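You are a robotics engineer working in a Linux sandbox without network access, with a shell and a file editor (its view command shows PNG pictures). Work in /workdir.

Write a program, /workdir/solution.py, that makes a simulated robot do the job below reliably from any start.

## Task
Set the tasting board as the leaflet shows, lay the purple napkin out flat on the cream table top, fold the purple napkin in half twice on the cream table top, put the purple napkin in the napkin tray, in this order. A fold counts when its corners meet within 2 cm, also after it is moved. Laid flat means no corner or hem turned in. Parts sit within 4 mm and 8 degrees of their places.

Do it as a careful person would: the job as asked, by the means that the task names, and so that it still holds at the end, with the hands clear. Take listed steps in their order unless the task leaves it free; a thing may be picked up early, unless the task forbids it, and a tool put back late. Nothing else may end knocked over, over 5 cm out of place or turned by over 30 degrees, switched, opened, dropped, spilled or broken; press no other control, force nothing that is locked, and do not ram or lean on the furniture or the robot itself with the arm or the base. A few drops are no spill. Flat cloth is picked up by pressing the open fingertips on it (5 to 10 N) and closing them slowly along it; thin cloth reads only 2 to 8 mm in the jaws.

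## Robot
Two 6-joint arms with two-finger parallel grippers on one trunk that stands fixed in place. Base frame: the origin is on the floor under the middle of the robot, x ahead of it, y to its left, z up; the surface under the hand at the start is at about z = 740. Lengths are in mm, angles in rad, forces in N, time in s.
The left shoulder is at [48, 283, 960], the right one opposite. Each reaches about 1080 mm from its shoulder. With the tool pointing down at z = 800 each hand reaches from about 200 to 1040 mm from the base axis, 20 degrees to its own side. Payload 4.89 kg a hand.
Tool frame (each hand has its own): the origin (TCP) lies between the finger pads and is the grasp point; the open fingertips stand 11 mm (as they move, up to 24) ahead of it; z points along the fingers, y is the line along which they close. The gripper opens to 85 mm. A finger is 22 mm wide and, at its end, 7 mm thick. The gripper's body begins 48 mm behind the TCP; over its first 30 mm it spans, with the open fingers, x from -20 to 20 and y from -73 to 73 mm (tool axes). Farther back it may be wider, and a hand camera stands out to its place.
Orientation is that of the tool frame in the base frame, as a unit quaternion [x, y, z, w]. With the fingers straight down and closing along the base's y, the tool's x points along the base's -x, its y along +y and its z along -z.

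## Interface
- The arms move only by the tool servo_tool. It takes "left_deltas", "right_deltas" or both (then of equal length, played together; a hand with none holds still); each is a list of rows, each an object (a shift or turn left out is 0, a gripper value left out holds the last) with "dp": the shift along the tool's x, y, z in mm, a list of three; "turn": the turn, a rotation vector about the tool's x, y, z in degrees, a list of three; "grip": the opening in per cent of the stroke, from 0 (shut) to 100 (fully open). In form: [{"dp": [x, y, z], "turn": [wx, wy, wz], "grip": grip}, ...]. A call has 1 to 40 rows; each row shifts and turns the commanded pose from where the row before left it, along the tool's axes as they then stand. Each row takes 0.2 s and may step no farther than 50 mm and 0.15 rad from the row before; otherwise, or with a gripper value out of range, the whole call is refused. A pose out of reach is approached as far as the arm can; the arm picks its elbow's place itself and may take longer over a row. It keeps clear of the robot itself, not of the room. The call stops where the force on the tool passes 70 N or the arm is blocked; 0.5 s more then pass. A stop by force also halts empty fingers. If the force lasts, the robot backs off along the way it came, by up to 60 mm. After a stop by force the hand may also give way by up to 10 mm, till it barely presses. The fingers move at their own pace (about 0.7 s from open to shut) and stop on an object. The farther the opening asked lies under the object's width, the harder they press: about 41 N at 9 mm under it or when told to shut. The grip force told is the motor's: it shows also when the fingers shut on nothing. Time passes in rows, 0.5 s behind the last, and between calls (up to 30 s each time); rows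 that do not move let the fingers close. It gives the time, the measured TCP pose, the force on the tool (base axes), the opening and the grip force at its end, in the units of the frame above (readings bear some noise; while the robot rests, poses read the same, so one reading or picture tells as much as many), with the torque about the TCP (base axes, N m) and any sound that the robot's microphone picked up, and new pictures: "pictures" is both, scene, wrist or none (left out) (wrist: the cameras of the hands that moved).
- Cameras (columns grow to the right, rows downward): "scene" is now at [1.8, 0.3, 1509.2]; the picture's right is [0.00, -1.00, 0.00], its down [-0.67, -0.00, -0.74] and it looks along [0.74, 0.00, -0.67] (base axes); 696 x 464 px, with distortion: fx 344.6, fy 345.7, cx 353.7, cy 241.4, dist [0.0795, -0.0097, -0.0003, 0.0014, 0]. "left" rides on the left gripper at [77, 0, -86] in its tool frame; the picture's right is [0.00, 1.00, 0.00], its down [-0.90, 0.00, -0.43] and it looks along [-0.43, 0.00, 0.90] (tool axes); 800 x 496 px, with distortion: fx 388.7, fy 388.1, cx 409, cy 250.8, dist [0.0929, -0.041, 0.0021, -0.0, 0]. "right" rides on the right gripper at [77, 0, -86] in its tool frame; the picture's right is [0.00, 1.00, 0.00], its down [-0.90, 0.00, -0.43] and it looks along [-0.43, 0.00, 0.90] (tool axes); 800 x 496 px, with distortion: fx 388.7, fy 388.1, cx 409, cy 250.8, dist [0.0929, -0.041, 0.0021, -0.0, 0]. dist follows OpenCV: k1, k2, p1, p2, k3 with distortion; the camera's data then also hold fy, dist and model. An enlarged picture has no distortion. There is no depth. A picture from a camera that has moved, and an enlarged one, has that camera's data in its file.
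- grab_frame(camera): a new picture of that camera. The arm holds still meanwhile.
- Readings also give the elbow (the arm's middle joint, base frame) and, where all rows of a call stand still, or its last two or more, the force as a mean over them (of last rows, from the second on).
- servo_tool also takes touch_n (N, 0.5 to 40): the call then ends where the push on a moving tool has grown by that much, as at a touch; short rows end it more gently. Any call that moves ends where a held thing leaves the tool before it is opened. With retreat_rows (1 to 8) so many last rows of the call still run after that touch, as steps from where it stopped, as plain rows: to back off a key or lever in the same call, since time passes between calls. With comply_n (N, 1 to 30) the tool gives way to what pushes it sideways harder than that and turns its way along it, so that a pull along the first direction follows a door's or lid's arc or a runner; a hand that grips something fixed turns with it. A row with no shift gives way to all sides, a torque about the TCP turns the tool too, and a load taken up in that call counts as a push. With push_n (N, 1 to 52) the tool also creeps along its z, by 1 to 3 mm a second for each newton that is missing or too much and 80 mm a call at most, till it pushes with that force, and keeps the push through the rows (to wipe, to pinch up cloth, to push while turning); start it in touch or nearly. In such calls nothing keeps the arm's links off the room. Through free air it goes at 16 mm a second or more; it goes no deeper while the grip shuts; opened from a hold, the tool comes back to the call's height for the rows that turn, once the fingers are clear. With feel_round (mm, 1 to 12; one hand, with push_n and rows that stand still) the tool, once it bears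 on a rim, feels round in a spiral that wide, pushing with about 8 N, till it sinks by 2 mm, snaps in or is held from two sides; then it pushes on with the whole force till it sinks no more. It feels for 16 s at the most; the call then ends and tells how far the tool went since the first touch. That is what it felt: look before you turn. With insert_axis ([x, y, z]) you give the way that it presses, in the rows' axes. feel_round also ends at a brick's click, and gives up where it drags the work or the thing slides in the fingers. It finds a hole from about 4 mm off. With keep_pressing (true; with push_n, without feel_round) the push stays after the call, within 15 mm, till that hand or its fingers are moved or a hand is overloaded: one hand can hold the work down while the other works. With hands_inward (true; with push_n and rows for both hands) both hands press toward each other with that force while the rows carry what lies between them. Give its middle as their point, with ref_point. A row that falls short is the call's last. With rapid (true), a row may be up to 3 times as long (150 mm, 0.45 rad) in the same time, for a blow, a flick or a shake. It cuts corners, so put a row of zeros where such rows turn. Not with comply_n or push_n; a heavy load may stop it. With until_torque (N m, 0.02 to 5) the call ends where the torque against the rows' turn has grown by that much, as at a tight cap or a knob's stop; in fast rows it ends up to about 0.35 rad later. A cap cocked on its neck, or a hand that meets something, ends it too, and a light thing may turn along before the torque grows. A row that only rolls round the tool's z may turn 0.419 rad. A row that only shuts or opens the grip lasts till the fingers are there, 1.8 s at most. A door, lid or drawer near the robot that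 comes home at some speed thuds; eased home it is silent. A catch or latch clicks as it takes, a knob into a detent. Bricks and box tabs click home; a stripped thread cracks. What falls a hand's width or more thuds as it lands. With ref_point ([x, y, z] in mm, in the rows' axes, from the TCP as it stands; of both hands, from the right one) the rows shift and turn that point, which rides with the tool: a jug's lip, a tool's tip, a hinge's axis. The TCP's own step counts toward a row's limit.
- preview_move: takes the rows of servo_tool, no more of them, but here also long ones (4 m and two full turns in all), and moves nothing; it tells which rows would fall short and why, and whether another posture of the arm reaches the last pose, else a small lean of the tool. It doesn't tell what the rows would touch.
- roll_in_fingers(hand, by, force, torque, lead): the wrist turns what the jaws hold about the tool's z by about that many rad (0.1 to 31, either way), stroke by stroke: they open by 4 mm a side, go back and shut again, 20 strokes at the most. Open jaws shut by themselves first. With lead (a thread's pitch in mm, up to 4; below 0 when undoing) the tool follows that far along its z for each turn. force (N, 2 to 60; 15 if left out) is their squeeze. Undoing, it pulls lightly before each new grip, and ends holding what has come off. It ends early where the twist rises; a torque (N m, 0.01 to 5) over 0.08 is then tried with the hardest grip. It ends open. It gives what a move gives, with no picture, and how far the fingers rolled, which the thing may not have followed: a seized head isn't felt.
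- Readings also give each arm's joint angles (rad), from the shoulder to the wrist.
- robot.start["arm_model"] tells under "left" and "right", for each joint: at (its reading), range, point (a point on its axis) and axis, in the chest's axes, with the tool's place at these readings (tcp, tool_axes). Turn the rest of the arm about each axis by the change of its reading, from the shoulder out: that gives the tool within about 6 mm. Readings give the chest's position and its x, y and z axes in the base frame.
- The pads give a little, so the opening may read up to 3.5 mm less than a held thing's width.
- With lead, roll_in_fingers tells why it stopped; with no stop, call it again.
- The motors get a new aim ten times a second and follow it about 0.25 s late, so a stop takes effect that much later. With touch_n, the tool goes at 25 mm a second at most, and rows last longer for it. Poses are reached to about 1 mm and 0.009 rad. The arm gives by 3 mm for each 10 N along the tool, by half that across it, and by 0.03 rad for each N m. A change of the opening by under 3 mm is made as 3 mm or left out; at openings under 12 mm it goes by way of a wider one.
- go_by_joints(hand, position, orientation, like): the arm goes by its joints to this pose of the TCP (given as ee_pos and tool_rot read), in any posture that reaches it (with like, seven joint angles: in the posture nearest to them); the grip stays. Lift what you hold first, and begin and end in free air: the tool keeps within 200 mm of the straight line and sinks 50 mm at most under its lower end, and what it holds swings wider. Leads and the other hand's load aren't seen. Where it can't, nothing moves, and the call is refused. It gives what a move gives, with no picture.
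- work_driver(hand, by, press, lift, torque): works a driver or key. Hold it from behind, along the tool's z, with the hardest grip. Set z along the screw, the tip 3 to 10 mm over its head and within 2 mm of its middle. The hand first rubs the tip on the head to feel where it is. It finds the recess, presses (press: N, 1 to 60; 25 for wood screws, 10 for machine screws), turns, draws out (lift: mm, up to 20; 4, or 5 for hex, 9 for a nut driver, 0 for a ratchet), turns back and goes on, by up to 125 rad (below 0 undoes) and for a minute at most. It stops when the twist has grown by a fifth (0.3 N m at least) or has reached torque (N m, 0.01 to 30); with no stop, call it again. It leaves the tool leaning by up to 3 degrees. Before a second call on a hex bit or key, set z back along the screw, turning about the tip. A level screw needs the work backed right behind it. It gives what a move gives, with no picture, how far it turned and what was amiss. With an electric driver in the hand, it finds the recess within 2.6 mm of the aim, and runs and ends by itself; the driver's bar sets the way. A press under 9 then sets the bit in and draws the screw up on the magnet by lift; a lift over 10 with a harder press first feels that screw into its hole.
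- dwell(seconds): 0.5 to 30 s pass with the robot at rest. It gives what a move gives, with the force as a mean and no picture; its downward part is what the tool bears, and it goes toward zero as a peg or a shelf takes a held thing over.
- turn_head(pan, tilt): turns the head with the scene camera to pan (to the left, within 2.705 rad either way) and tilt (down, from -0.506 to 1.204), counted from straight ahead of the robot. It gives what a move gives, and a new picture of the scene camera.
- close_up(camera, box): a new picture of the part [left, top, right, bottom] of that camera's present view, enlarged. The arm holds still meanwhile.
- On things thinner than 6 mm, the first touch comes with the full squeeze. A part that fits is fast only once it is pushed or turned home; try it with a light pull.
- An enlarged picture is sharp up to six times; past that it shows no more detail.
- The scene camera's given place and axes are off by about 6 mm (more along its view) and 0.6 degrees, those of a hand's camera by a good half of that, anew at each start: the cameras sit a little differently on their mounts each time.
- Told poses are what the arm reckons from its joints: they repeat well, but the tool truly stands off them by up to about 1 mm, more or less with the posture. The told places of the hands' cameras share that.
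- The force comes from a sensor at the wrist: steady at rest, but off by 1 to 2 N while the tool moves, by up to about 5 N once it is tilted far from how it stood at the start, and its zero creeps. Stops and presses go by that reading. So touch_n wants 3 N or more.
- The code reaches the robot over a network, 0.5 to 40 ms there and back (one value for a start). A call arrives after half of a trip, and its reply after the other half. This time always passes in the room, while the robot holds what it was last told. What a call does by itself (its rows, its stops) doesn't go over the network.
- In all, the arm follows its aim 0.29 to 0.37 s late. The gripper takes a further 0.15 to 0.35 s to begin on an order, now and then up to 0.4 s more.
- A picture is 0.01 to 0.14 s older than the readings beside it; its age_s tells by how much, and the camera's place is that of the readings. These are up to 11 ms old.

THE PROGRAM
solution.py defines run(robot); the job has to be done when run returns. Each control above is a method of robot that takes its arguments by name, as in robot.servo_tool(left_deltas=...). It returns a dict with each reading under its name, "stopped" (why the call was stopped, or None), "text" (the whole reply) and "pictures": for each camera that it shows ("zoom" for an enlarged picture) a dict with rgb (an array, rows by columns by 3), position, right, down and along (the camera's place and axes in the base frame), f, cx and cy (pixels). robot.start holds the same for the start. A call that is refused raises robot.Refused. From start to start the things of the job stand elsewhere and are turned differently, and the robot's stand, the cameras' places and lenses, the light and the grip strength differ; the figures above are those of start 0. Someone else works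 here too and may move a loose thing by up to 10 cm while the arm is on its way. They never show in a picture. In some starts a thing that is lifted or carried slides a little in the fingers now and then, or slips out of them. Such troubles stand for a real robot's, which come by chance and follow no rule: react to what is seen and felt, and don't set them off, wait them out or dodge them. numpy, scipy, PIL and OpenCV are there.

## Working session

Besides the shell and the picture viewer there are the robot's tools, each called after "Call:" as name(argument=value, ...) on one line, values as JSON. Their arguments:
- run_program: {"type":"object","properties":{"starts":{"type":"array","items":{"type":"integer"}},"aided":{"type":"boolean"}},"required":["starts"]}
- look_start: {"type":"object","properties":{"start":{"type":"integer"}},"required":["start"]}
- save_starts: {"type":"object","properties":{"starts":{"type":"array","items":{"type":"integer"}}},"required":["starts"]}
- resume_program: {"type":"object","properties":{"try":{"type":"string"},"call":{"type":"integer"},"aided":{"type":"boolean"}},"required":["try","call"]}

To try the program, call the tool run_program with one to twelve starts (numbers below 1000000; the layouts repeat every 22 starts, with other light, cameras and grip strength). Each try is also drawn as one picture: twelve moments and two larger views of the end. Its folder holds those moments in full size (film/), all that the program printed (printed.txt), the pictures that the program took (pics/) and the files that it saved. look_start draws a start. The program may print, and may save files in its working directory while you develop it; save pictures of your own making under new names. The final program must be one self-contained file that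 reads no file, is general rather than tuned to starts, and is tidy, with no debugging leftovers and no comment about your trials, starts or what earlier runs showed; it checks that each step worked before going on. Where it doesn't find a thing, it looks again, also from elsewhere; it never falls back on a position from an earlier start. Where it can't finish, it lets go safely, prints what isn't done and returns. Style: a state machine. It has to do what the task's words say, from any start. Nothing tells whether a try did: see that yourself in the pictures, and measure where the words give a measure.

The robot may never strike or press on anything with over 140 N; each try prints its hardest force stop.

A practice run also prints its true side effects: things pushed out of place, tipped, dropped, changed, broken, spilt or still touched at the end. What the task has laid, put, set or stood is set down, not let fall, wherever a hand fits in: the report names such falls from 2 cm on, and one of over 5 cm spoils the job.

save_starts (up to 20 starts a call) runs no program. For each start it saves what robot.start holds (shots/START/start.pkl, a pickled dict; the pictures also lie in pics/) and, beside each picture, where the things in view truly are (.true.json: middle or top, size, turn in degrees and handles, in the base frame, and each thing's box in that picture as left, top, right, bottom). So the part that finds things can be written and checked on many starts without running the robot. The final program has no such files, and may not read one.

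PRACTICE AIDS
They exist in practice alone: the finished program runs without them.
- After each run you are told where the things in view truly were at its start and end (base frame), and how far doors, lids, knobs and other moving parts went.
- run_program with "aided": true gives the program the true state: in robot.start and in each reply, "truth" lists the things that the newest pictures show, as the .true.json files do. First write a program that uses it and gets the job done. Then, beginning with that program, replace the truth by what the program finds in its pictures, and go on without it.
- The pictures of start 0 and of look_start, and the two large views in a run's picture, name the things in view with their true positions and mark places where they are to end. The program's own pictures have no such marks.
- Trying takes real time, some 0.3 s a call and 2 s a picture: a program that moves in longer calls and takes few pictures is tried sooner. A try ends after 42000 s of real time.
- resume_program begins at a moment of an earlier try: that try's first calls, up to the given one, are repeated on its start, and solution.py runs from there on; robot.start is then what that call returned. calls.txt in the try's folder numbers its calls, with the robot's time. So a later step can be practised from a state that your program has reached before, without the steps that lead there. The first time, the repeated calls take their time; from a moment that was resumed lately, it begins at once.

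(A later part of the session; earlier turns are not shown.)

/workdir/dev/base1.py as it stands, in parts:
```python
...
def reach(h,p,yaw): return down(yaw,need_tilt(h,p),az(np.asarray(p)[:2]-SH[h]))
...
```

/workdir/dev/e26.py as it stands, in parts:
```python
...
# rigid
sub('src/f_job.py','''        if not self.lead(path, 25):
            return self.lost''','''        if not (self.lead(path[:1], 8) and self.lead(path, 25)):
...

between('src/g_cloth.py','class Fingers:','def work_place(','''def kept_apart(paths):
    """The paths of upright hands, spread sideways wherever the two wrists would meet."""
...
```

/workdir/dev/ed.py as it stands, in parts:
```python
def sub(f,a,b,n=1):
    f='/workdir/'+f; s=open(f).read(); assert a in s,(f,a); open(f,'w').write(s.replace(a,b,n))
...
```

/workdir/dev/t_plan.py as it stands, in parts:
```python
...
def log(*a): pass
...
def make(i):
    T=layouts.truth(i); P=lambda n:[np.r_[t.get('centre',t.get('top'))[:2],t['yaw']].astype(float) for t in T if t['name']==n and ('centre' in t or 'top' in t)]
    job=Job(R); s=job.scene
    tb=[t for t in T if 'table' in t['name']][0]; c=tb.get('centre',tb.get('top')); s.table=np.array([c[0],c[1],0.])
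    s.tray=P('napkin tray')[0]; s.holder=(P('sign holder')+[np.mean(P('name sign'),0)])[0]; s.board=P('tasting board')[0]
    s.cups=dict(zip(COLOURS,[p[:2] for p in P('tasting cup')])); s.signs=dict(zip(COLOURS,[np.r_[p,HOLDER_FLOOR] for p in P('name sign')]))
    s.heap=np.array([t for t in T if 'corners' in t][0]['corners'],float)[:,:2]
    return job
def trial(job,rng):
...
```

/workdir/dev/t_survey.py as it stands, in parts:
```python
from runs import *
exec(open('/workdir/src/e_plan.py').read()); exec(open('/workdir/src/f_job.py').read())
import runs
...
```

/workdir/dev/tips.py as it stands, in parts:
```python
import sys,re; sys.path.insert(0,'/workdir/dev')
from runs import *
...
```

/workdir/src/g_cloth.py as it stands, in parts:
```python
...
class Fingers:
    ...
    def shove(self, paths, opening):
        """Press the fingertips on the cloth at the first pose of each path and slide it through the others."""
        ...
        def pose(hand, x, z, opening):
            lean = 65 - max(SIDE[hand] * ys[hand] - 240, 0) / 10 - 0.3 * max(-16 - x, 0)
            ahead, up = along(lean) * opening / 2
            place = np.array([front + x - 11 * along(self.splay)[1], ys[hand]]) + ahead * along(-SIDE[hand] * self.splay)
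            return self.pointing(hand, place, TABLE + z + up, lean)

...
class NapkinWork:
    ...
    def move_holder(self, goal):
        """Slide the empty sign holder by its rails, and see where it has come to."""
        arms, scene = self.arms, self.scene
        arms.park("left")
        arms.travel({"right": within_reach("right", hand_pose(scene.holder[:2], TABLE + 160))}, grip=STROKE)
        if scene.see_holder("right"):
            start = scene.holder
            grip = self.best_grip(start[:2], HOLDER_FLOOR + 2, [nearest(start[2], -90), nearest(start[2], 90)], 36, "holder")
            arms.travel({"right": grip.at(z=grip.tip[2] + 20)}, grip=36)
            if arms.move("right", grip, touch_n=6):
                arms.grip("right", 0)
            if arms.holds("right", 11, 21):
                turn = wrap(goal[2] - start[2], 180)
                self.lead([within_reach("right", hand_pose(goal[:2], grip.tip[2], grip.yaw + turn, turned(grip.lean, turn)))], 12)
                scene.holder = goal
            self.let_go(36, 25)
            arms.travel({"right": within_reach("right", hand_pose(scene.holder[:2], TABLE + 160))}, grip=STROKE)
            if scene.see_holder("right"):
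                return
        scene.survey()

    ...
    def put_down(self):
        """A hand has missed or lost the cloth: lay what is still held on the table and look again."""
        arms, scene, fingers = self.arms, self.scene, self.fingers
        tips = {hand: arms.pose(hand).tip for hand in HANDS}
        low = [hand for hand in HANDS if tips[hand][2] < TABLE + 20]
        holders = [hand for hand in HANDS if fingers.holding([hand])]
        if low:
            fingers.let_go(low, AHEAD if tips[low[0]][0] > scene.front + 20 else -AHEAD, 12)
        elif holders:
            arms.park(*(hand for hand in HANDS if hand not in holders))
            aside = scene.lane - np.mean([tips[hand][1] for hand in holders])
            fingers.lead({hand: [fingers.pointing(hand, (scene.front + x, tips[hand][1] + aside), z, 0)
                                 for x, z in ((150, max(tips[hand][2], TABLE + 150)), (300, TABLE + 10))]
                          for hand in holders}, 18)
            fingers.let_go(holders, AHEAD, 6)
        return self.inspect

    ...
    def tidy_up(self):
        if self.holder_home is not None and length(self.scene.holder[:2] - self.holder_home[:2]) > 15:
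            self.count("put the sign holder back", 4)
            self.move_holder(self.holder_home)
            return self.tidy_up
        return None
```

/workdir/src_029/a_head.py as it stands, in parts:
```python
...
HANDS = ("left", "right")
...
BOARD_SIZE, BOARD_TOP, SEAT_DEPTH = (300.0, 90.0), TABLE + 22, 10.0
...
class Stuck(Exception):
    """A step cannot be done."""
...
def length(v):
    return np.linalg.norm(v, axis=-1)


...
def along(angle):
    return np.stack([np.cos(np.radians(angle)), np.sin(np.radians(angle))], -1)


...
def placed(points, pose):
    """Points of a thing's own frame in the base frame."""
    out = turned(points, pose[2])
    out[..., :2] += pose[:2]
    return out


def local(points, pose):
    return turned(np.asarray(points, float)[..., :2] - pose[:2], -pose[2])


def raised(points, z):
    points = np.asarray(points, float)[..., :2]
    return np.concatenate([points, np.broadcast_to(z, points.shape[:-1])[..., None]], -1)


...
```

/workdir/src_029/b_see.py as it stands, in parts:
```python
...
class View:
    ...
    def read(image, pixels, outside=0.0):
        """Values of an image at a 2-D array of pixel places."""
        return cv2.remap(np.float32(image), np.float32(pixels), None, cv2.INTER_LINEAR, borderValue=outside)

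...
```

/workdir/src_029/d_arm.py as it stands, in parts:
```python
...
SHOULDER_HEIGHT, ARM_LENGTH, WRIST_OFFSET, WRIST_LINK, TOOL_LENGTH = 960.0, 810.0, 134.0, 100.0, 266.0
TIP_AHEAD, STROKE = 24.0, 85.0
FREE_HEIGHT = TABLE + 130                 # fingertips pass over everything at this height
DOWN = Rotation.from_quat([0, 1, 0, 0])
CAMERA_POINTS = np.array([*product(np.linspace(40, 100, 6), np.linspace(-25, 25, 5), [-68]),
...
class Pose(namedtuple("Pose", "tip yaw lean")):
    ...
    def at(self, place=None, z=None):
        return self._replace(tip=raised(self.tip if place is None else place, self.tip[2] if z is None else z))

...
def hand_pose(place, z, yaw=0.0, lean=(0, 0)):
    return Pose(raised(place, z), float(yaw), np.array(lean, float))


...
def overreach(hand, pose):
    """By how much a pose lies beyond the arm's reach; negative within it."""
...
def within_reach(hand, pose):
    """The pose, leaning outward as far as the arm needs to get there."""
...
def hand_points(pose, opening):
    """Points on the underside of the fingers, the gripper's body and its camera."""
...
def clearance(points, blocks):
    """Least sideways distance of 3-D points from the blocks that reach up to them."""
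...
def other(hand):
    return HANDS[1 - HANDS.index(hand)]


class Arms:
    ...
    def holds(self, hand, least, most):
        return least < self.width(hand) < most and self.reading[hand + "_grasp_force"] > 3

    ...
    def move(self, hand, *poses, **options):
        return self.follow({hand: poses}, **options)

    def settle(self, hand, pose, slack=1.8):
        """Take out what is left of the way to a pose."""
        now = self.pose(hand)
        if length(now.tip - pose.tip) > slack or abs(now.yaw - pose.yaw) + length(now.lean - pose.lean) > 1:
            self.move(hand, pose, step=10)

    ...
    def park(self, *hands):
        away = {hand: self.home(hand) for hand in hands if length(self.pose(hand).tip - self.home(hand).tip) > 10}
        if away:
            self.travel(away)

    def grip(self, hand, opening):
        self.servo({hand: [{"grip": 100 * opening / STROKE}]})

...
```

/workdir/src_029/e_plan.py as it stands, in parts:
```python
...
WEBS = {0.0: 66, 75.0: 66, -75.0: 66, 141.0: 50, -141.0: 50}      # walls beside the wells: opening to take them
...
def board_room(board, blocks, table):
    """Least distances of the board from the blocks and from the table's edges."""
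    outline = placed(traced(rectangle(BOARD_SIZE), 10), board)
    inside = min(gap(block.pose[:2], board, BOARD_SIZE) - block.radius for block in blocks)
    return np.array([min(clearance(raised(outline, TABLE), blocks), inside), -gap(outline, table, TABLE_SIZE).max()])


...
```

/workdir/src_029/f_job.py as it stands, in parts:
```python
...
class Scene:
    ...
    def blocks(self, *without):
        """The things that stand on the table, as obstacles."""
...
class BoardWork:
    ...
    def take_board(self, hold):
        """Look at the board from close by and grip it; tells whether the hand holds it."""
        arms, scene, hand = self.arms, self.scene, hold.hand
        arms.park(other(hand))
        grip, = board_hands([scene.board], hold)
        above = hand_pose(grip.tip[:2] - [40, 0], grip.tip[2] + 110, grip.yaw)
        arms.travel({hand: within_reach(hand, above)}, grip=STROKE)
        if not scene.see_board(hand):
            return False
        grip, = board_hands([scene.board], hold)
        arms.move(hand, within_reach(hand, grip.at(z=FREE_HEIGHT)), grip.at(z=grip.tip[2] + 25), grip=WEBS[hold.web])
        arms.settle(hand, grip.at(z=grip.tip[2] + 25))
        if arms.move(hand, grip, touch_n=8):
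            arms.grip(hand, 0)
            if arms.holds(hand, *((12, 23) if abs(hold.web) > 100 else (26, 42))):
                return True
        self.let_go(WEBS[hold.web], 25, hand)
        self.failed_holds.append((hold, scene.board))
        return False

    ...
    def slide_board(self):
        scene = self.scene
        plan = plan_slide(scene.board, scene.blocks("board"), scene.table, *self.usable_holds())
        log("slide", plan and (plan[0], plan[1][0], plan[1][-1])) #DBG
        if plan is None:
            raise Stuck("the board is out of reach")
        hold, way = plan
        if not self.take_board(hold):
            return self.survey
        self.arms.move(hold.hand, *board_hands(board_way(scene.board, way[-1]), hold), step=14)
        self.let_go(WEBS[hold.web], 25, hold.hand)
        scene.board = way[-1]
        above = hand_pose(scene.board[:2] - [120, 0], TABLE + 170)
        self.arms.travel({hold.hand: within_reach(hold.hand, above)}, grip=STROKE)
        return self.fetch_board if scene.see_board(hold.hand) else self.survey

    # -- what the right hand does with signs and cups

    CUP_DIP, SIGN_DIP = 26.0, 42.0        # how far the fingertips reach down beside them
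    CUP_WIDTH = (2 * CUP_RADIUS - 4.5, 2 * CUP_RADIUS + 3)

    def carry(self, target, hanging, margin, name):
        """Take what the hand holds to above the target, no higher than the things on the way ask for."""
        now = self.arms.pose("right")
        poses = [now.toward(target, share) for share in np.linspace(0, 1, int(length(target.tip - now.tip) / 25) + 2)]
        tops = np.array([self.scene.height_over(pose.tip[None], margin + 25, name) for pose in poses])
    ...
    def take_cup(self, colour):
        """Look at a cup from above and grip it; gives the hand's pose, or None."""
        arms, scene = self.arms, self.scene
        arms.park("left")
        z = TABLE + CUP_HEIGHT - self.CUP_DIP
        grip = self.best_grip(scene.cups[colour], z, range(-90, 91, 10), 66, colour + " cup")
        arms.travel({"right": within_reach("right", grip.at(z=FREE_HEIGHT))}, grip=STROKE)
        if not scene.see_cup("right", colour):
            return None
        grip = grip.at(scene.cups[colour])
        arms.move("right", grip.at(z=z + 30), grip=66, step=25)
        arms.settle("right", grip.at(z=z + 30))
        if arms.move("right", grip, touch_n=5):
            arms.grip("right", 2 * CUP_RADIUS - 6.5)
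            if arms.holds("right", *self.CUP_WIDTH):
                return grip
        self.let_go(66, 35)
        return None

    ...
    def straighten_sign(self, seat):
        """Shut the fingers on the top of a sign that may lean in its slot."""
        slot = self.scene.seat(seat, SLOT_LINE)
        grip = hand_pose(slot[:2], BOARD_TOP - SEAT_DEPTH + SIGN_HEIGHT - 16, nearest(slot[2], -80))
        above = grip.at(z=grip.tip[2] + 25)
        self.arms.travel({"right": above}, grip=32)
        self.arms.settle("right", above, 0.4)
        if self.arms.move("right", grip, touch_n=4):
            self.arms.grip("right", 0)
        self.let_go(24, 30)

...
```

```bash
cd /workdir; cp -r src src_030; grep -c put_down runs/02[4-9]_*/log.txt runs/030*/log.txt | grep -v ':0'; grep -h "left the tool" runs/02[6-9]_*/log.txt runs/030*/log.txt | cut -c1-150 | head -30
cat > /tmp/e1.py <<'E'
import sys; sys.path.insert(0,'/workdir/dev')
from ed import sub
sub('src/d_arm.py','''    def settle(self, hand, pose, slack=1.8):''','''    def reach(self, hand, pose, force):
        """Go to the pose by touch; tells whether nothing stood in the way."""
        return self.move(hand, pose, touch_n=force) or length(self.pose(hand).tip - pose.tip) < 3

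    def settle(self, hand, pose, slack=1.8):''')
sub('src/g_cloth.py','if arms.move("right", grip, touch_n=6):','if arms.reach("right", grip, 6):')
sub('src/f_job.py','if arms.move(hand, grip, touch_n=8):','if arms.reach(hand, grip, 8):')
sub('src/f_job.py','''        if arms.move("right", grip, touch_n=5):
            arms.grip("right", 2 *''','''        if arms.reach("right", grip, 5):
            arms.grip("right", 2 *''')
sub('src/f_job.py','''        if arms.move("right", grip, touch_n=5):
            arms.settle''','''        if arms.reach("right", grip, 5):
            arms.settle''')
sub('src/f_job.py','if self.arms.move("right", grip, touch_n=4):','if self.arms.reach("right", grip, 4):')
sub('src/e_plan.py','''    return None


# ------------------------------------------------------------------ planning how to stand''','''    return None


def plan_drag(board, blocks, table):
    """A hand and its path that draw the board nearer under the fingertips, pressed on near its middle."""
    margins = np.minimum(board_room(board, blocks, table) - 3, (20, 14))
    for distance, web, way in product((45, 25), WEBS, (180, 150, 210, 120, 240)):
        shift = distance * along(way)
        if (board_room(board + raised(shift, 0), blocks, table) > margins).all():
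            for across, hand, yaw in product((34, -34), HANDS, (0, 45, -45, 90, -90)):
                start = within_reach(hand, hand_pose(placed((web, across), board), BOARD_TOP + 45, yaw))
                path = [start.at(start.tip[:2] + shift * share, BOARD_TOP + 0.15 * length(start.lean)) for share in (0, 1)]
                low = np.vstack([hand_points(pose, 0) for pose in path])
                if overreach(hand, start) < -6 and clearance(low, blocks) > 6 and low[:, 2].min() > BOARD_TOP - 6:
                    return hand, path
    raise Stuck("the board is out of reach")


# ------------------------------------------------------------------ planning how to stand''')
sub('src/f_job.py','''            raise Stuck("the board is out of reach")
        hold, way = plan''','''            return self.drag_board
        hold, way = plan''')
sub('src/f_job.py','''    # -- what the right hand does with signs and cups
''','''    def drag_board(self):
        """No grip reaches the board: draw it nearer under the fingertips."""
        scene = self.scene
        hand, path = plan_drag(scene.board, scene.blocks("board"), scene.table)
        log("drag", hand, path) #DBG
        self.arms.park(other(hand))
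        self.fingers.shove({hand: path}, 0)
        return self.survey

    # -- what the right hand does with signs and cups
''')
E
python3 /tmp/e1.py
cat > dev/t_drag.py <<'E'
import sys; sys.path.insert(0,'/workdir/dev')
exec(open('/workdir/dev/t_plan.py').read().split("if __name__")[0])
rng=np.random.default_rng(int(sys.argv[1]))
for i in range(20):
  for j in range(int(sys.argv[2])):
    job=make(i); s=job.scene; b0=s.board.copy()
    for k in range(300):
        s.board=b0+np.r_[along(rng.uniform(-70,70))*rng.uniform(60,100),0]
        if (board_room(s.board,s.blocks('board'),s.table)>[5,0]).all(): break
    else: continue
    b=s.board.copy(); out=[]
    for k in range(4):
        ok,o=trial(job,rng); out+=o
        if ok: break
        try: hand,path=plan_drag(s.board,s.blocks('board'),s.table)
        except Stuck: out.append('STUCK'); break
        out.append(('DRAG',hand,(path[1].tip-path[0].tip).round(),path[0].yaw,path[0].lean.round(),local(path[0].tip,s.board).round()))
        s.board=s.board+(path[1].tip-path[0].tip)*0.9
    print(i,b,'ok' if ok else 'FAIL',out,flush=True)
E
cd dev; (timeout 550 python3 t_drag.py 1 3 > /tmp/d1.txt &  timeout 550 python3 t_drag.py 2 3 > /tmp/d2.txt; wait); wc -l /tmp/d?.txt; grep -hE "DRAG|FAIL" /tmp/d?.txt | cut -c1-330
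```

```text
runs/024_start0/log.txt:1
runs/024_start191/log.txt:1
runs/024_start24/log.txt:1
runs/026_start30/log.txt:1
runs/027_start271/log.txt:1
runs/028_start305/log.txt:1
runs/029_start191/log.txt:1
runs/029_start300/log.txt:1
runs/029_start305/log.txt:1
 #127 t225.8 w671 r[694.3, -554.2, 877.5] F[0.5, 0.4, 0.4] w0.0 g32 stopped in row 15 (right hand): the held thing left the tool; the comm heard: thud
 #259 t501.2 w2146 l[643.4, 101.6, 795.8] F[-0.8, -0.4, -0.4] w70.1 g0 r[643.2, -89.0, 794.7] F[0.7, 0.1, -0.2] w70.4 g0 stopped in row 3 (left hand):
 #285 t561.1 w2431 l[847.9, 100.7, 798.3] F[-0.5, -0.2, -0.5] w60.5 g0 r[638.6, 49.8, 798.8] F[0.1, 0.2, -0.2] w60.2 g0 stopped in row 3 (right hand):
 #319 t635.5 w2834 l[613.4, 75.7, 796.8] F[-0.1, -0.2, -0.7] w70.4 g0 stopped in row 3 (left hand): the held thing left the tool; the comman
 #251 t456.0 w1811 l[643.6, 88.2, 796.7] F[-0.3, -0.4, 0.0] w70.3 g0 r[638.1, -100.7, 795.6] F[-0.1, 0.1, 0.0] w69.6 g0 stopped in row 3 (left hand): 
 #285 t531.6 w2333 l[600.0, -45.2, 803.1] F[-0.5, -0.1, 0.6] w60.4 g0 r[809.1, -96.2, 803.3] F[-0.3, 0.0, -0.1] w59.1 g0 stopped in row 4 (left hand):
 #101 t189.0 w579 r[606.3, -436.4, 878.5] F[-0.2, 0.0, -0.1] w0.0 g31 stopped in row 25 (right hand): the held thing left the tool; the comm
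 #39 t63.8 w159 r[1023.6, -88.1, 787.1] F[-3.5, 0.0, 2.3] w0.0 g15 stopped in row 1 (right hand): the held thing left the tool; the comma
 #313 t593.8 w2500 l[637.6, 80.0, 797.9] F[-0.5, -0.5, -0.5] w70.5 g0 r[641.9, -109.9, 799.4] F[0.6, 0.2, 0.4] w69.9 g0 stopped in row 4 (left hand): 
 #339 t657.5 w2892 l[635.5, -53.8, 802.3] F[-1.1, -0.8, -0.4] w60.0 g0 r[846.1, -105.8, 802.0] F[0.0, 0.0, -0.1] w57.1 g0 stopped in row 4 (left hand)
 #348 t675.2 w2969 l[602.9, -54.1, 801.9] F[-0.8, -0.7, -0.9] w60.0 g0 r[813.0, -104.5, 802.3] F[-0.5, 0.1, 0.2] w60.3 g0 stopped in row 4 (left hand)
 #374 t729.7 w3328 l[611.3, -77.0, 799.2] F[-0.7, -0.2, -0.7] w70.5 g0 stopped in row 4 (left hand): the held thing left the tool; the comman
 #292 t547.3 w2271 l[666.4, 68.0, 791.3] F[-0.4, 0.0, -0.6] w69.2 g0 r[801.3, -67.8, 791.5] F[-0.2, -1.0, -0.3] w69.2 g0 stopped in row 3 (right hand)
 #343 t663.0 w2883 l[635.8, 98.3, 794.9] F[-0.3, -0.1, -1.0] w70.0 g0 r[637.0, -92.7, 795.9] F[-0.4, -1.2, -0.6] w68.7 g0 stopped in row 3 (right hand
 #381 t752.6 w3514 l[637.0, -44.5, 798.8] F[-0.4, 0.1, -0.7] w60.3 g0 r[847.0, -95.4, 798.0] F[-1.1, -1.1, 0.0] w60.1 g0 stopped in row 3 (left hand):
 #417 t827.9 w3964 l[612.3, -68.7, 795.4] F[-0.3, 0.0, -0.6] w70.0 g0 stopped in row 3 (left hand): the held thing left the tool; the comman
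 #261 t477.6 w1657 l[776.4, 112.2, 795.4] F[-0.8, -0.8, 0.1] w67.9 g0 r[775.8, -78.7, 795.5] F[0.1, -0.3, -0.3] w68.8 g0 stopped in row 3 (left hand):
 #270 t497.1 w1765 l[804.9, 118.9, 800.1] F[-0.8, -0.7, 0.3] w70.1 g0 r[804.0, -71.9, 798.8] F[-0.4, -0.1, -0.2] w68.8 g0 stopped in row 4 (left hand)
 #300 t563.7 w2257 l[640.7, 113.8, 796.0] F[-1.2, -0.7, 0.0] w70.1 g0 r[640.0, -76.0, 795.2] F[0.2, 0.1, -0.3] w70.1 g0 stopped in row 3 (left hand): 
 #326 t625.3 w2585 l[848.2, 114.8, 801.2] F[-1.2, -0.8, 0.4] w60.1 g0 r[637.3, 63.9, 801.8] F[0.0, 0.3, 0.2] w58.9 g0 stopped in row 4 (left hand): th
 #360 t700.1 w2989 l[613.1, 91.4, 796.7] F[-0.7, -0.8, -0.1] w70.4 g0 stopped in row 3 (left hand): the held thing left the tool; the comman
 #279 t520.1 w2423 l[642.4, 147.7, 792.2] F[-0.6, 0.3, -0.5] w70.5 g0 r[643.0, -42.7, 791.9] F[0.4, -0.3, -0.5] w70.5 g0 stopped in row 3 (left hand):
 #305 t579.3 w2801 l[846.9, 125.6, 798.4] F[-0.5, 0.7, -0.1] w60.3 g0 r[636.8, 74.5, 799.0] F[0.2, -0.2, -0.3] w59.5 g0 stopped in row 3 (left hand): 
 #314 t597.6 w2857 l[811.7, 124.7, 798.9] F[0.2, 0.5, 0.2] w60.3 g0 r[602.1, 74.8, 799.7] F[-0.4, -0.1, -0.4] w59.5 g0 stopped in row 3 (right hand): 
 #340 t653.1 w3217 l[612.6, 99.8, 793.6] F[-0.7, 0.9, 0.1] w60.8 g0 stopped in row 3 (left hand): the held thing left the tool; the comman
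 #253 t472.5 w1799 l[641.1, 64.7, 791.0] F[0.1, -0.2, -0.5] w70.0 g0 r[640.2, -125.2, 791.5] F[-0.2, -0.1, -0.1] w70.0 g0 stopped in row 3 (left hand)
 #279 t531.8 w2272 l[636.7, -74.6, 802.6] F[0.1, -0.5, -0.4] w60.5 g0 r[848.1, -125.3, 800.7] F[0.2, -0.1, -0.3] w60.1 g0 stopped in row 4 (right hand
 #295 t528.8 w2079 l[639.2, 20.3, 794.4] F[-0.4, 0.3, 0.1] w70.4 g0 r[640.1, -169.0, 795.7] F[0.6, -0.1, 0.1] w70.4 g0 stopped in row 3 (left hand): t
 #286 t495.1 w1948 l[636.9, 123.6, 795.4] F[0.2, 0.1, -0.3] w70.5 g0 r[639.0, -65.8, 795.5] F[0.1, 0.1, -1.6] w69.5 g0 stopped in row 3 (left hand): t
 #312 t554.6 w2380 l[845.9, 124.8, 802.5] F[-0.6, 0.1, 0.4] w60.5 g0 r[635.8, 74.4, 802.7] F[-0.6, 0.0, -1.2] w60.1 g0 stopped in row 4 (right hand): 
  48 /tmp/d1.txt
  48 /tmp/d2.txt
  96 total
2 [1096.8   12.5  -93. ] ok [('DRAG', 'right', array([-45.,   0.,   0.]), -45.0, array([38., 14.]), array([ 75., -34.])), (('left', -75.0, 38), [-60.0, -40.0, 0.0], 2), (30,)]
19 [1070.8   48.7   77. ] ok [('DRAG', 'left', array([-45.,   0.,   0.]), 0.0, array([ 32., -12.]), array([-0., 34.])), (('left', 0.0, -38), [-80.0, -40.0, 10.0], 2), (-30,)]
1 [1067.7  -77.   105. ] ok [('DRAG', 'right', array([-45.,   0.,   0.]), 0.0, array([28., 10.]), array([-0., 34.])), (('right', -75.0, -38), [-20.0, -20.0, 0.0], 2), (-30,)]
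1 [1063.5  -72.   105. ] ok [('DRAG', 'right', array([-45.,   0.,   0.]), 0.0, array([27., 10.]), array([-0., 34.])), (('right', -75.0, -38), [-20.0, 0.0, 0.0], 2), (-30,)]
6 [1048.6  -41.   108. ] ok [('DRAG', 'left', array([-45.,   0.,   0.]), 90.0, array([ 38., -19.]), array([-0., 34.])), (('right', -75.0, -30), [-20.0, -20.0, 0.0], 2), (-30,)]
19 [1072.4  115.3   77. ] ok [('DRAG', 'left', array([-45.,   0.,   0.]), 0.0, array([27., -8.]), array([ 0., 34.])), (('left', 0.0, -30), [-80.0, -100.0, 10.0], 2), (-30,)]
```

```bash
cd /workdir; for r in 027_start271 028_start305 029_start191 029_start300 029_start305; do echo == $r; grep -B7 -A6 "STATE put_down" runs/$r/log.txt | cut -c1-210; done; cat dev/x7.py | head -30
```

```text
== 027_start271
 #665 t1237.5 w4007 l[551.6, 122.1, 737.0] F[1.5, 0.5, -0.3] w40.0 g0 r[550.9, -121.5, 736.0] F[-4.9, -2.7, 2.1] w40.0 g0 
 #666 t1238.6 w4014 l[549.9, 122.2, 744.5] F[1.5, 1.0, -1.3] w32.1 g0 r[549.9, -122.7, 745.0] F[-3.9, -2.2, 1.6] w32.1 g0 
 #667 t1240.3 w4027 l[548.1, 123.1, 749.5] F[1.6, 1.0, -0.9] w22.0 g0 r[547.7, -122.6, 749.1] F[-4.4, -2.0, 1.5] w22.0 g0 
 #668 t1241.4 w4035 l[546.0, 122.2, 755.7] F[1.9, 0.7, -0.8] w14.0 g0 r[546.5, -122.0, 756.2] F[-4.3, -2.2, 0.7] w14.0 g0 
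 #669 t1243.1 w4048 l[544.2, 122.4, 754.7] F[2.0, 0.9, -0.9] w0.0 g32 r[543.7, -123.1, 754.1] F[-4.3, -2.2, 2.0] w0.0 g33 
 #670 grab_frame scene
   NAP scooped [[555, -151, 671], [780, -141, 743], [783, 151, 742], [550, 134, 673]] 0.75 751.0
STATE put_down
 #671 t1244.7 w4055 l[536.1, 122.8, 756.5] F[1.5, 0.8, -0.7] w22.0 g0 r[535.9, -123.1, 755.8] F[-4.2, -1.9, 1.9] w22.0 g0 
 #672 t1247.5 w4061 l[509.8, 122.7, 829.7] F[1.9, 1.3, -1.0] w22.0 g0 r[509.3, -123.2, 829.4] F[-4.1, -1.9, 1.4] w22.0 g0 
STATE inspect
 #673 t1252.8 w4073 r[560.9, -469.8, 1023.8] F[-0.7, 0.2, 0.3] w22.0 g0 
 #674 t1258.3 w4086 l[653.4, -0.1, 1124.7] F[-0.1, 0.1, -0.4] w85.3 g0 
 #675 t1259.2 w4089 l[653.5, -0.2, 1124.4] F[-0.4, 0.2, -0.5] w85.3 g0 pictures 
== 028_start305
 #284 t593.0 w2099 l[550.1, 133.5, 735.7] F[-0.5, -1.7, 0.2] w40.4 g0 r[550.2, -113.1, 736.5] F[-0.6, 0.1, 1.7] w40.4 g0 
 #285 t594.8 w2114 l[548.0, 132.5, 745.1] F[-0.3, -1.5, 0.4] w32.4 g0 r[548.5, -113.3, 744.3] F[0.0, 0.9, 0.7] w32.4 g0 
 #286 t596.6 w2126 l[546.8, 133.5, 750.5] F[-0.5, -1.8, 0.3] w22.4 g0 r[546.4, -113.3, 750.1] F[-0.2, -0.1, 0.7] w22.4 g0 
 #287 t598.5 w2135 l[544.4, 133.5, 754.7] F[-0.3, -1.5, -0.1] w14.4 g0 r[544.0, -113.7, 755.6] F[-0.2, 0.3, 1.0] w14.4 g0 
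 #288 t600.2 w2142 l[542.4, 133.5, 755.0] F[-0.3, -1.2, 0.0] w0.0 g32 r[543.1, -112.3, 754.6] F[-0.3, 0.1, 1.6] w0.0 g33 
 #289 grab_frame scene
   NAP scooped [[776, 162, 741], [560, 151, 654], [574, -130, 664], [765, -124, 755]] 0.73 755.0
STATE put_down
 #290 t601.8 w2148 l[534.5, 132.9, 756.3] F[-0.4, -1.3, 0.1] w22.0 g0 r[535.0, -112.4, 756.4] F[-0.2, 0.5, 0.8] w22.0 g0 
 #291 t604.7 w2155 l[507.8, 133.5, 830.4] F[-0.5, -1.5, 0.1] w22.0 g0 r[509.3, -112.5, 829.9] F[0.2, 0.0, 0.8] w22.0 g0 
STATE inspect
 #292 t610.0 w2169 r[560.6, -469.7, 1024.3] F[-0.1, -0.9, -0.1] w22.0 g0 
 #293 t615.6 w2181 l[652.4, 12.1, 1124.6] F[-0.3, -0.1, -0.6] w85.2 g0 
 #294 t616.5 w2185 l[652.4, 12.2, 1124.7] F[-0.4, 0.1, -0.5] w85.2 g0 pictures 
== 029_start191
 #285 t522.7 w1655 l[549.7, 117.6, 743.9] F[0.4, 2.4, -2.2] w32.8 g0 r[549.4, -118.1, 744.8] F[-0.5, 0.6, -1.6] w32.0 g0 
 #286 t524.4 w1675 l[547.6, 118.6, 750.3] F[0.2, 2.5, -1.9] w22.1 g0 r[548.0, -118.2, 750.0] F[-0.8, 0.8, -1.1] w22.1 g0 
 #287 t526.0 w1695 l[546.5, 117.5, 755.8] F[0.2, 2.0, -2.4] w14.8 g0 r[545.9, -118.4, 754.8] F[-0.5, 0.8, -1.4] w14.0 g0 
 #288 t527.6 w1714 l[543.4, 119.4, 753.8] F[0.0, 1.4, -1.5] w1.3 g41 r[544.1, -118.9, 755.1] F[-0.8, 0.9, -0.6] w1.6 g41 
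 #289 grab_frame scene
   NAP scooped [[809, 172, 741], [761, -68, 741], [544, -136, 755], [558, 122, 747]] 0.76 768.0
 #290 t532.6 w1778 l[524.9, 116.0, 904.4] F[-0.5, 0.1, -0.1] w0.8 g41 r[525.0, -116.9, 903.6] F[-0.3, 0.0, -0.2] w2.1 g41 
STATE put_down
 #291 t535.0 w1799 l[546.0, 331.4, 975.8] F[-0.6, -0.2, -0.4] w0.0 g33 stopped in row 9 (left hand): the held thing left the tool; the comman
 #292 t540.6 w1848 r[869.1, -0.6, 774.4] F[-0.9, -0.1, 0.9] w1.6 g41 
 #293 t542.1 w1857 r[877.2, -0.1, 776.0] F[-0.2, 0.2, -0.1] w22.4 g0 
 #294 t544.7 w1863 r[895.6, -2.3, 849.0] F[-0.9, 0.4, -0.1] w22.4 g0 
STATE inspect
 #295 t548.5 w1872 r[559.2, -469.7, 1022.4] F[0.1, 0.2, -0.5] w22.4 g0 
== 029_start300
 #465 t980.9 w4803 l[550.4, 108.5, 744.3] F[-0.3, 0.4, -2.2] w32.4 g0 r[550.0, -118.0, 744.9] F[-2.4, -0.2, -1.3] w32.0 g0 
 #466 t982.7 w4816 l[547.8, 107.3, 749.6] F[-0.5, 0.3, -2.4] w22.3 g0 r[548.0, -118.1, 749.9] F[-2.0, -0.7, -1.1] w22.0 g0 
 #467 t984.4 w4829 l[545.9, 108.1, 756.0] F[-0.1, 0.7, -2.8] w14.4 g0 r[546.1, -118.7, 755.7] F[-2.5, -0.2, -1.4] w13.7 g0 
 #468 t986.1 w4847 l[543.9, 109.2, 754.6] F[0.3, -0.3, 0.0] w1.1 g44 r[544.5, -118.9, 755.6] F[-1.6, 0.0, 2.3] w2.2 g44 
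 #469 grab_frame scene
   NAP scooped [[717, -135, 741], [584, 6, 741], [556, -22, 735], [619, -171, 741]] 0.45 760.0
 #470 t991.2 w4911 l[525.6, 106.4, 903.8] F[0.3, -0.5, 0.4] w0.7 g44 r[525.1, -115.6, 902.8] F[0.3, 0.4, 0.3] w2.2 g44 
STATE put_down
 #471 t993.3 w4932 l[542.8, 289.6, 963.4] F[0.5, 1.0, -0.3] w0.0 g32 stopped in row 8 (left hand): the held thing left the tool; the comman
 #472 t999.0 w4994 r[869.3, -4.9, 774.8] F[0.0, 1.1, 3.0] w2.2 g44 
 #473 t1000.5 w5006 r[877.6, -5.1, 775.7] F[-0.1, 0.4, 0.3] w22.0 g0 
 #474 t1003.1 w5026 r[894.6, -6.5, 850.0] F[0.1, 0.5, -0.2] w22.0 g0 
STATE inspect
 #475 t1007.0 w5036 r[558.1, -468.2, 1024.6] F[0.1, 1.0, -0.3] w22.0 g0 
== 029_start305
 #297 t614.6 w2363 l[550.5, 127.6, 735.8] F[-1.0, -1.4, 0.2] w40.8 g0 r[550.3, -117.8, 735.9] F[-0.5, 0.5, 1.4] w39.6 g0 
 #298 t616.4 w2385 l[548.2, 128.5, 745.2] F[-0.6, -1.7, 0.1] w32.8 g0 r[549.2, -118.2, 745.2] F[0.1, 0.5, 1.0] w32.8 g0 
 #299 t618.2 w2407 l[546.5, 128.1, 749.3] F[-0.3, -1.2, -0.3] w21.6 g0 r[545.9, -118.1, 750.4] F[-0.2, 0.3, 1.0] w21.6 g0 
 #300 t620.0 w2422 l[544.7, 128.1, 756.1] F[-0.4, -1.7, 0.0] w13.7 g0 r[544.8, -118.1, 755.2] F[-0.2, 0.6, 1.1] w13.7 g0 
 #301 t621.8 w2434 l[542.5, 128.0, 754.0] F[-0.2, -1.3, 0.3] w0.0 g35 r[542.7, -118.0, 754.1] F[-0.4, 0.4, 1.3] w0.0 g36 
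 #302 grab_frame scene
   NAP scooped [[776, 158, 741], [557, 144, 655], [570, -136, 666], [775, -135, 741]] 0.73 747.0
STATE put_down
 #303 t623.4 w2445 l[534.6, 128.1, 756.0] F[-0.1, -1.7, 0.1] w22.0 g0 r[534.6, -118.8, 756.3] F[-0.2, 0.6, 0.3] w22.0 g0 
 #304 t626.3 w2455 l[508.6, 128.1, 829.0] F[-0.7, -1.8, 0.5] w22.0 g0 r[508.3, -118.1, 828.5] F[-0.2, 1.2, 1.5] w22.0 g0 
STATE inspect
 #305 t631.6 w2469 r[561.0, -470.5, 1021.9] F[0.2, -0.2, 0.0] w22.0 g0 
 #306 t637.2 w2485 l[652.5, 4.4, 1124.6] F[-0.7, 0.0, -0.6] w84.8 g0 
 #307 t638.1 w2489 l[652.6, 4.5, 1124.6] F[-0.5, -0.2, -0.6] w84.8 g0 pictures 

def scoop_v(self, front, ys, top, wipe=0, low=0):
    self.splay = np.clip((300 - ys["left"] + ys["right"] + 2*wipe - 0.6 * abs(ys["left"] + ys["right"])) / 12, 0, 12)
    def pose(hand, x, z, opening, inset):
        lean = 65 - max(SIDE[hand] * ys[hand] - 240, 0) / 10 - 0.3 * max(-16 - x, 0)
        ahead, up = along(lean) * opening / 2
        place = np.array([front + x - 11 * along(self.splay)[1], ys[hand]-SIDE[hand]*inset]) + ahead * along(-SIDE[hand] * self.splay)
        return self.pointing(hand, place, TABLE + z + up, lean)
    def go(way, opening, step, inset=0):
        return self.arms.follow({hand: [pose(hand, x, z, opening, inset) for x, z in way] for hand in ys}, step, opening)
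    wide, narrow, x = top - TABLE + 32, max(top - TABLE + 4, 14), -self.TIP_BACK
    self.arms.travel({hand: pose(hand, -10, 110, wide, wipe) for hand in ys}, grip=wide)
    if not (go([(-52, 30), (-48, -27), (-16, -32)], wide, 35, wipe) and go([(x - 1, -32)], wide, 6, wipe)):
        return False
    for z, share in ((-20, 0.3), (-10-low/2, 0.7), (-1-low, 1.0)):
        go([(x - 1, z)], wide + (narrow - wide) * share, 5, wipe)
    if wipe: go([(x - 1, -1)], narrow, 8, 0)
    go([(x-low/6, 4-low)] * 5, 0, 5)
    for _ in range(2):
        if max(self.arms.width(hand) for hand in ys) > 8:
            self.arms.servo({hand: [{"grip": 0}] for hand in ys})
    return self.holding(ys)

TRIALS=[('A',20,0,0),('B',16,0,0),('C',13,0,0),('D',20,45,0),('E',20,0,7)]
def debug_start(job,state):
    k=int(round(SPY.start['pictures']['scene']['f']*10)); todo=[TRIALS[(k+i)%5] for i in range(5)]; final=(20,16,13)[k//5%3]
    log('VAR',final); print(final)
    fold_once=job.fold_once; edge=job.bring_to_edge
    def trial():
        if not todo:
```

```bash
cd /workdir; cat runs/02[4-9]_*/log.txt runs/030*/log.txt | grep -oE " w[0-9]+\.[0-9] g[0-9]+" | awk '{w=substr($1,2)+0; g=substr($2,2)+0; if (w<1.6) print w, (g>38?"g>38":(g>20?"g20-38":"g<20"))}' | sort -n | uniq -c; grep -hE " w0\.[1-9] g" runs/02[4-9]_*/log.txt runs/030*/log.txt | cut -c1-170 | shuf -n 14 --random-source=solution.py; grep -n "0\.8" src/*.py | cut -c1-160
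```

```text
    377 0 g20-38
     87 0 g<20
      1 0.7 g>38
      1 0.8 g>38
      5 1.1 g>38
      2 1.2 g>38
      1 1.3 g>38
      3 1.4 g20-38
      1 1.4 g<20
     75 1.4 g>38
    158 1.5 g20-38
      1 1.5 g<20
     84 1.5 g>38
 #290 t532.6 w1778 l[524.9, 116.0, 904.4] F[-0.5, 0.1, -0.1] w0.8 g41 r[525.0, -116.9, 903.6] F[-0.3, 0.0, -0.2] w2.1 g41 
 #470 t991.2 w4911 l[525.6, 106.4, 903.8] F[0.3, -0.5, 0.4] w0.7 g44 r[525.1, -115.6, 902.8] F[0.3, 0.4, 0.3] w2.2 g44 
src/b_see.py:42:        pale = pixels[(green > 90) & (abs(red / green - 1.1) < 0.14) & (abs(blue / green - 0.86) < 0.14)]
src/c_find.py:238:        if (width > 40 and 2.3 < width / height < 6 and area > 0.85 * np.prod(cv2.minAreaRect(contour)[1])
src/c_look.py:41:        return shares.min() > 0.87 and shares.max() < 1.085 and self.lack < 25
src/f_job.py:452:        if arms.holds(hand, 0.8, STROKE):
src/g_cloth.py:23:    ARC = ((0.05, 0.2), (0.25, 0.8), (0.47, 1.0), (0.62, 0.84), (0.74, 0.62), (0.88, 0.3), (0.97, 0.1), (1.0, 0.0))
src/g_cloth.py:90:        return all(0.8 < self.arms.width(hand) < 18 for hand in hands)
src/z_run.py:23:            if self.arms.holds(hand, 0.8, STROKE):
```

```bash
cd /workdir; cat > /tmp/e2.py <<'E'
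import sys; sys.path.insert(0,'/workdir/dev')
from ed import sub
sub('src/d_arm.py','''TIP_AHEAD, STROKE = 24.0, 85.0
''','''TIP_AHEAD, STROKE = 24.0, 85.0
EMPTY = 0.3                               # shut fingers with nothing between them read less than this
''')
sub('src/f_job.py','arms.holds(hand, 0.8, STROKE)','arms.holds(hand, EMPTY, STROKE)')
sub('src/z_run.py','arms.holds(hand, 0.8, STROKE)','arms.holds(hand, EMPTY, STROKE)')
sub('src/g_cloth.py','all(0.8 < self','all(EMPTY < self')
sub('src/g_cloth.py','''            arms.park(*(hand for hand in HANDS if hand not in holders))
''','''            for hand in set(HANDS) - set(holders):
                arms.grip(hand, 30)
                arms.park(hand)
''')
E
python3 /tmp/e2.py
cat > dev/x9.py <<'E'

def debug_start(job,state):
    def stop(): return None
    job.look_at_sign=stop
    if abs(SPY.start['time_s'])<1:
        first=[job.drag_board]; fetch=job.fetch_board
        def once():
            return first.pop() if first else fetch
        job.fetch_board=once
    return state
E
dev/build.sh dev/x9.py; cd dev; timeout 500 python3 mock.py 3 60 | tail -5
```

```text
2263 solution.py
    s.see_holder=sh; s.see_front=sf; s.see_napkin=lambda *a:(job.arms.park('right'),job.arms.travel({'left':hand_pose((655,s.lane),1100)},940,grip=85),next(g))[2]
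                                                                                                                                                       ~~~~^^^
StopIteration

556.9999999999999
```

Call:
resume_program(try="030_start331", call=30, aided=true)

```text
start 331: the program ran to its end; ended at 784 s after 344 calls; force stops 0; side effects: none; picture: runs/031_start331/film.png
truly, at the start (base frame, mm): tasting board middle [1029.0, -21.0, 751.0], turned 105.0 degrees; tasting cup middle [662.0, -340.0, 759.0], turned -173.0 degrees; name sign middle [883.0, -379.0, 778.0], turned -92.0 degrees; tasting cup middle [668.0, -421.0, 759.0], turned 156.0 degrees; name sign middle [881.0, -439.0, 778.0], turned -92.0 degrees; tasting cup middle [648.0, -235.0, 759.0], turned -85.0 degrees; name sign middle [886.0, -259.0, 778.0], turned -92.0 degrees; tasting cup middle [866.0, -125.0, 759.0], turned -130.0 degrees; name sign middle [884.0, -319.0, 778.0], turned -92.0 degrees; purple napkin middle [777.0, 8.0, 758.0], its own corners [[879.0, 35.0, 742.0], [839.0, -47.0, 741.0], [695.0, -86.0, 742.0], [753.0, 86.0, 741.0]], 31% lying open; cream table top top [860.0, 0.0, 740.0], turned -90.0 degrees; napkin tray top [895.0, 367.0, 745.0], turned -124.0 degrees; sign holder middle [884.0, -349.0, 748.0], turned -92.0 degrees
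truly, at the end (base frame, mm): tasting board middle [1067.0, -69.0, 751.0], turned 105.0 degrees; tasting cup middle [662.0, -340.0, 759.0], turned -173.0 degrees; name sign middle [883.0, -379.0, 778.0], turned -92.0 degrees; tasting cup middle [668.0, -421.0, 759.0], turned 156.0 degrees; name sign middle [881.0, -439.0, 778.0], turned -92.0 degrees; tasting cup middle [648.0, -235.0, 759.0], turned -85.0 degrees; name sign middle [886.0, -259.0, 778.0], turned -92.0 degrees; tasting cup middle [866.0, -125.0, 759.0], turned -130.0 degrees; name sign middle [884.0, -319.0, 778.0], turned -92.0 degrees; purple napkin middle [777.0, 8.0, 758.0], its own corners [[879.0, 35.0, 742.0], [839.0, -47.0, 741.0], [695.0, -86.0, 742.0], [753.0, 86.0, 741.0]], 31% lying open; cream table top top [860.0, 0.0, 740.0], turned -90.0 degrees; napkin tray top [895.0, 367.0, 745.0], turned -124.0 degrees; sign holder middle [884.0, -349.0, 748.0], turned -92.0 degrees; napkin tray middle [895.0, 367.0, 750.0], turned -124.0 degrees
Stopped: could not bring the board within reach
Not done: set the tasting board; lay the napkin flat; fold the napkin twice; put the napkin in the tray
```

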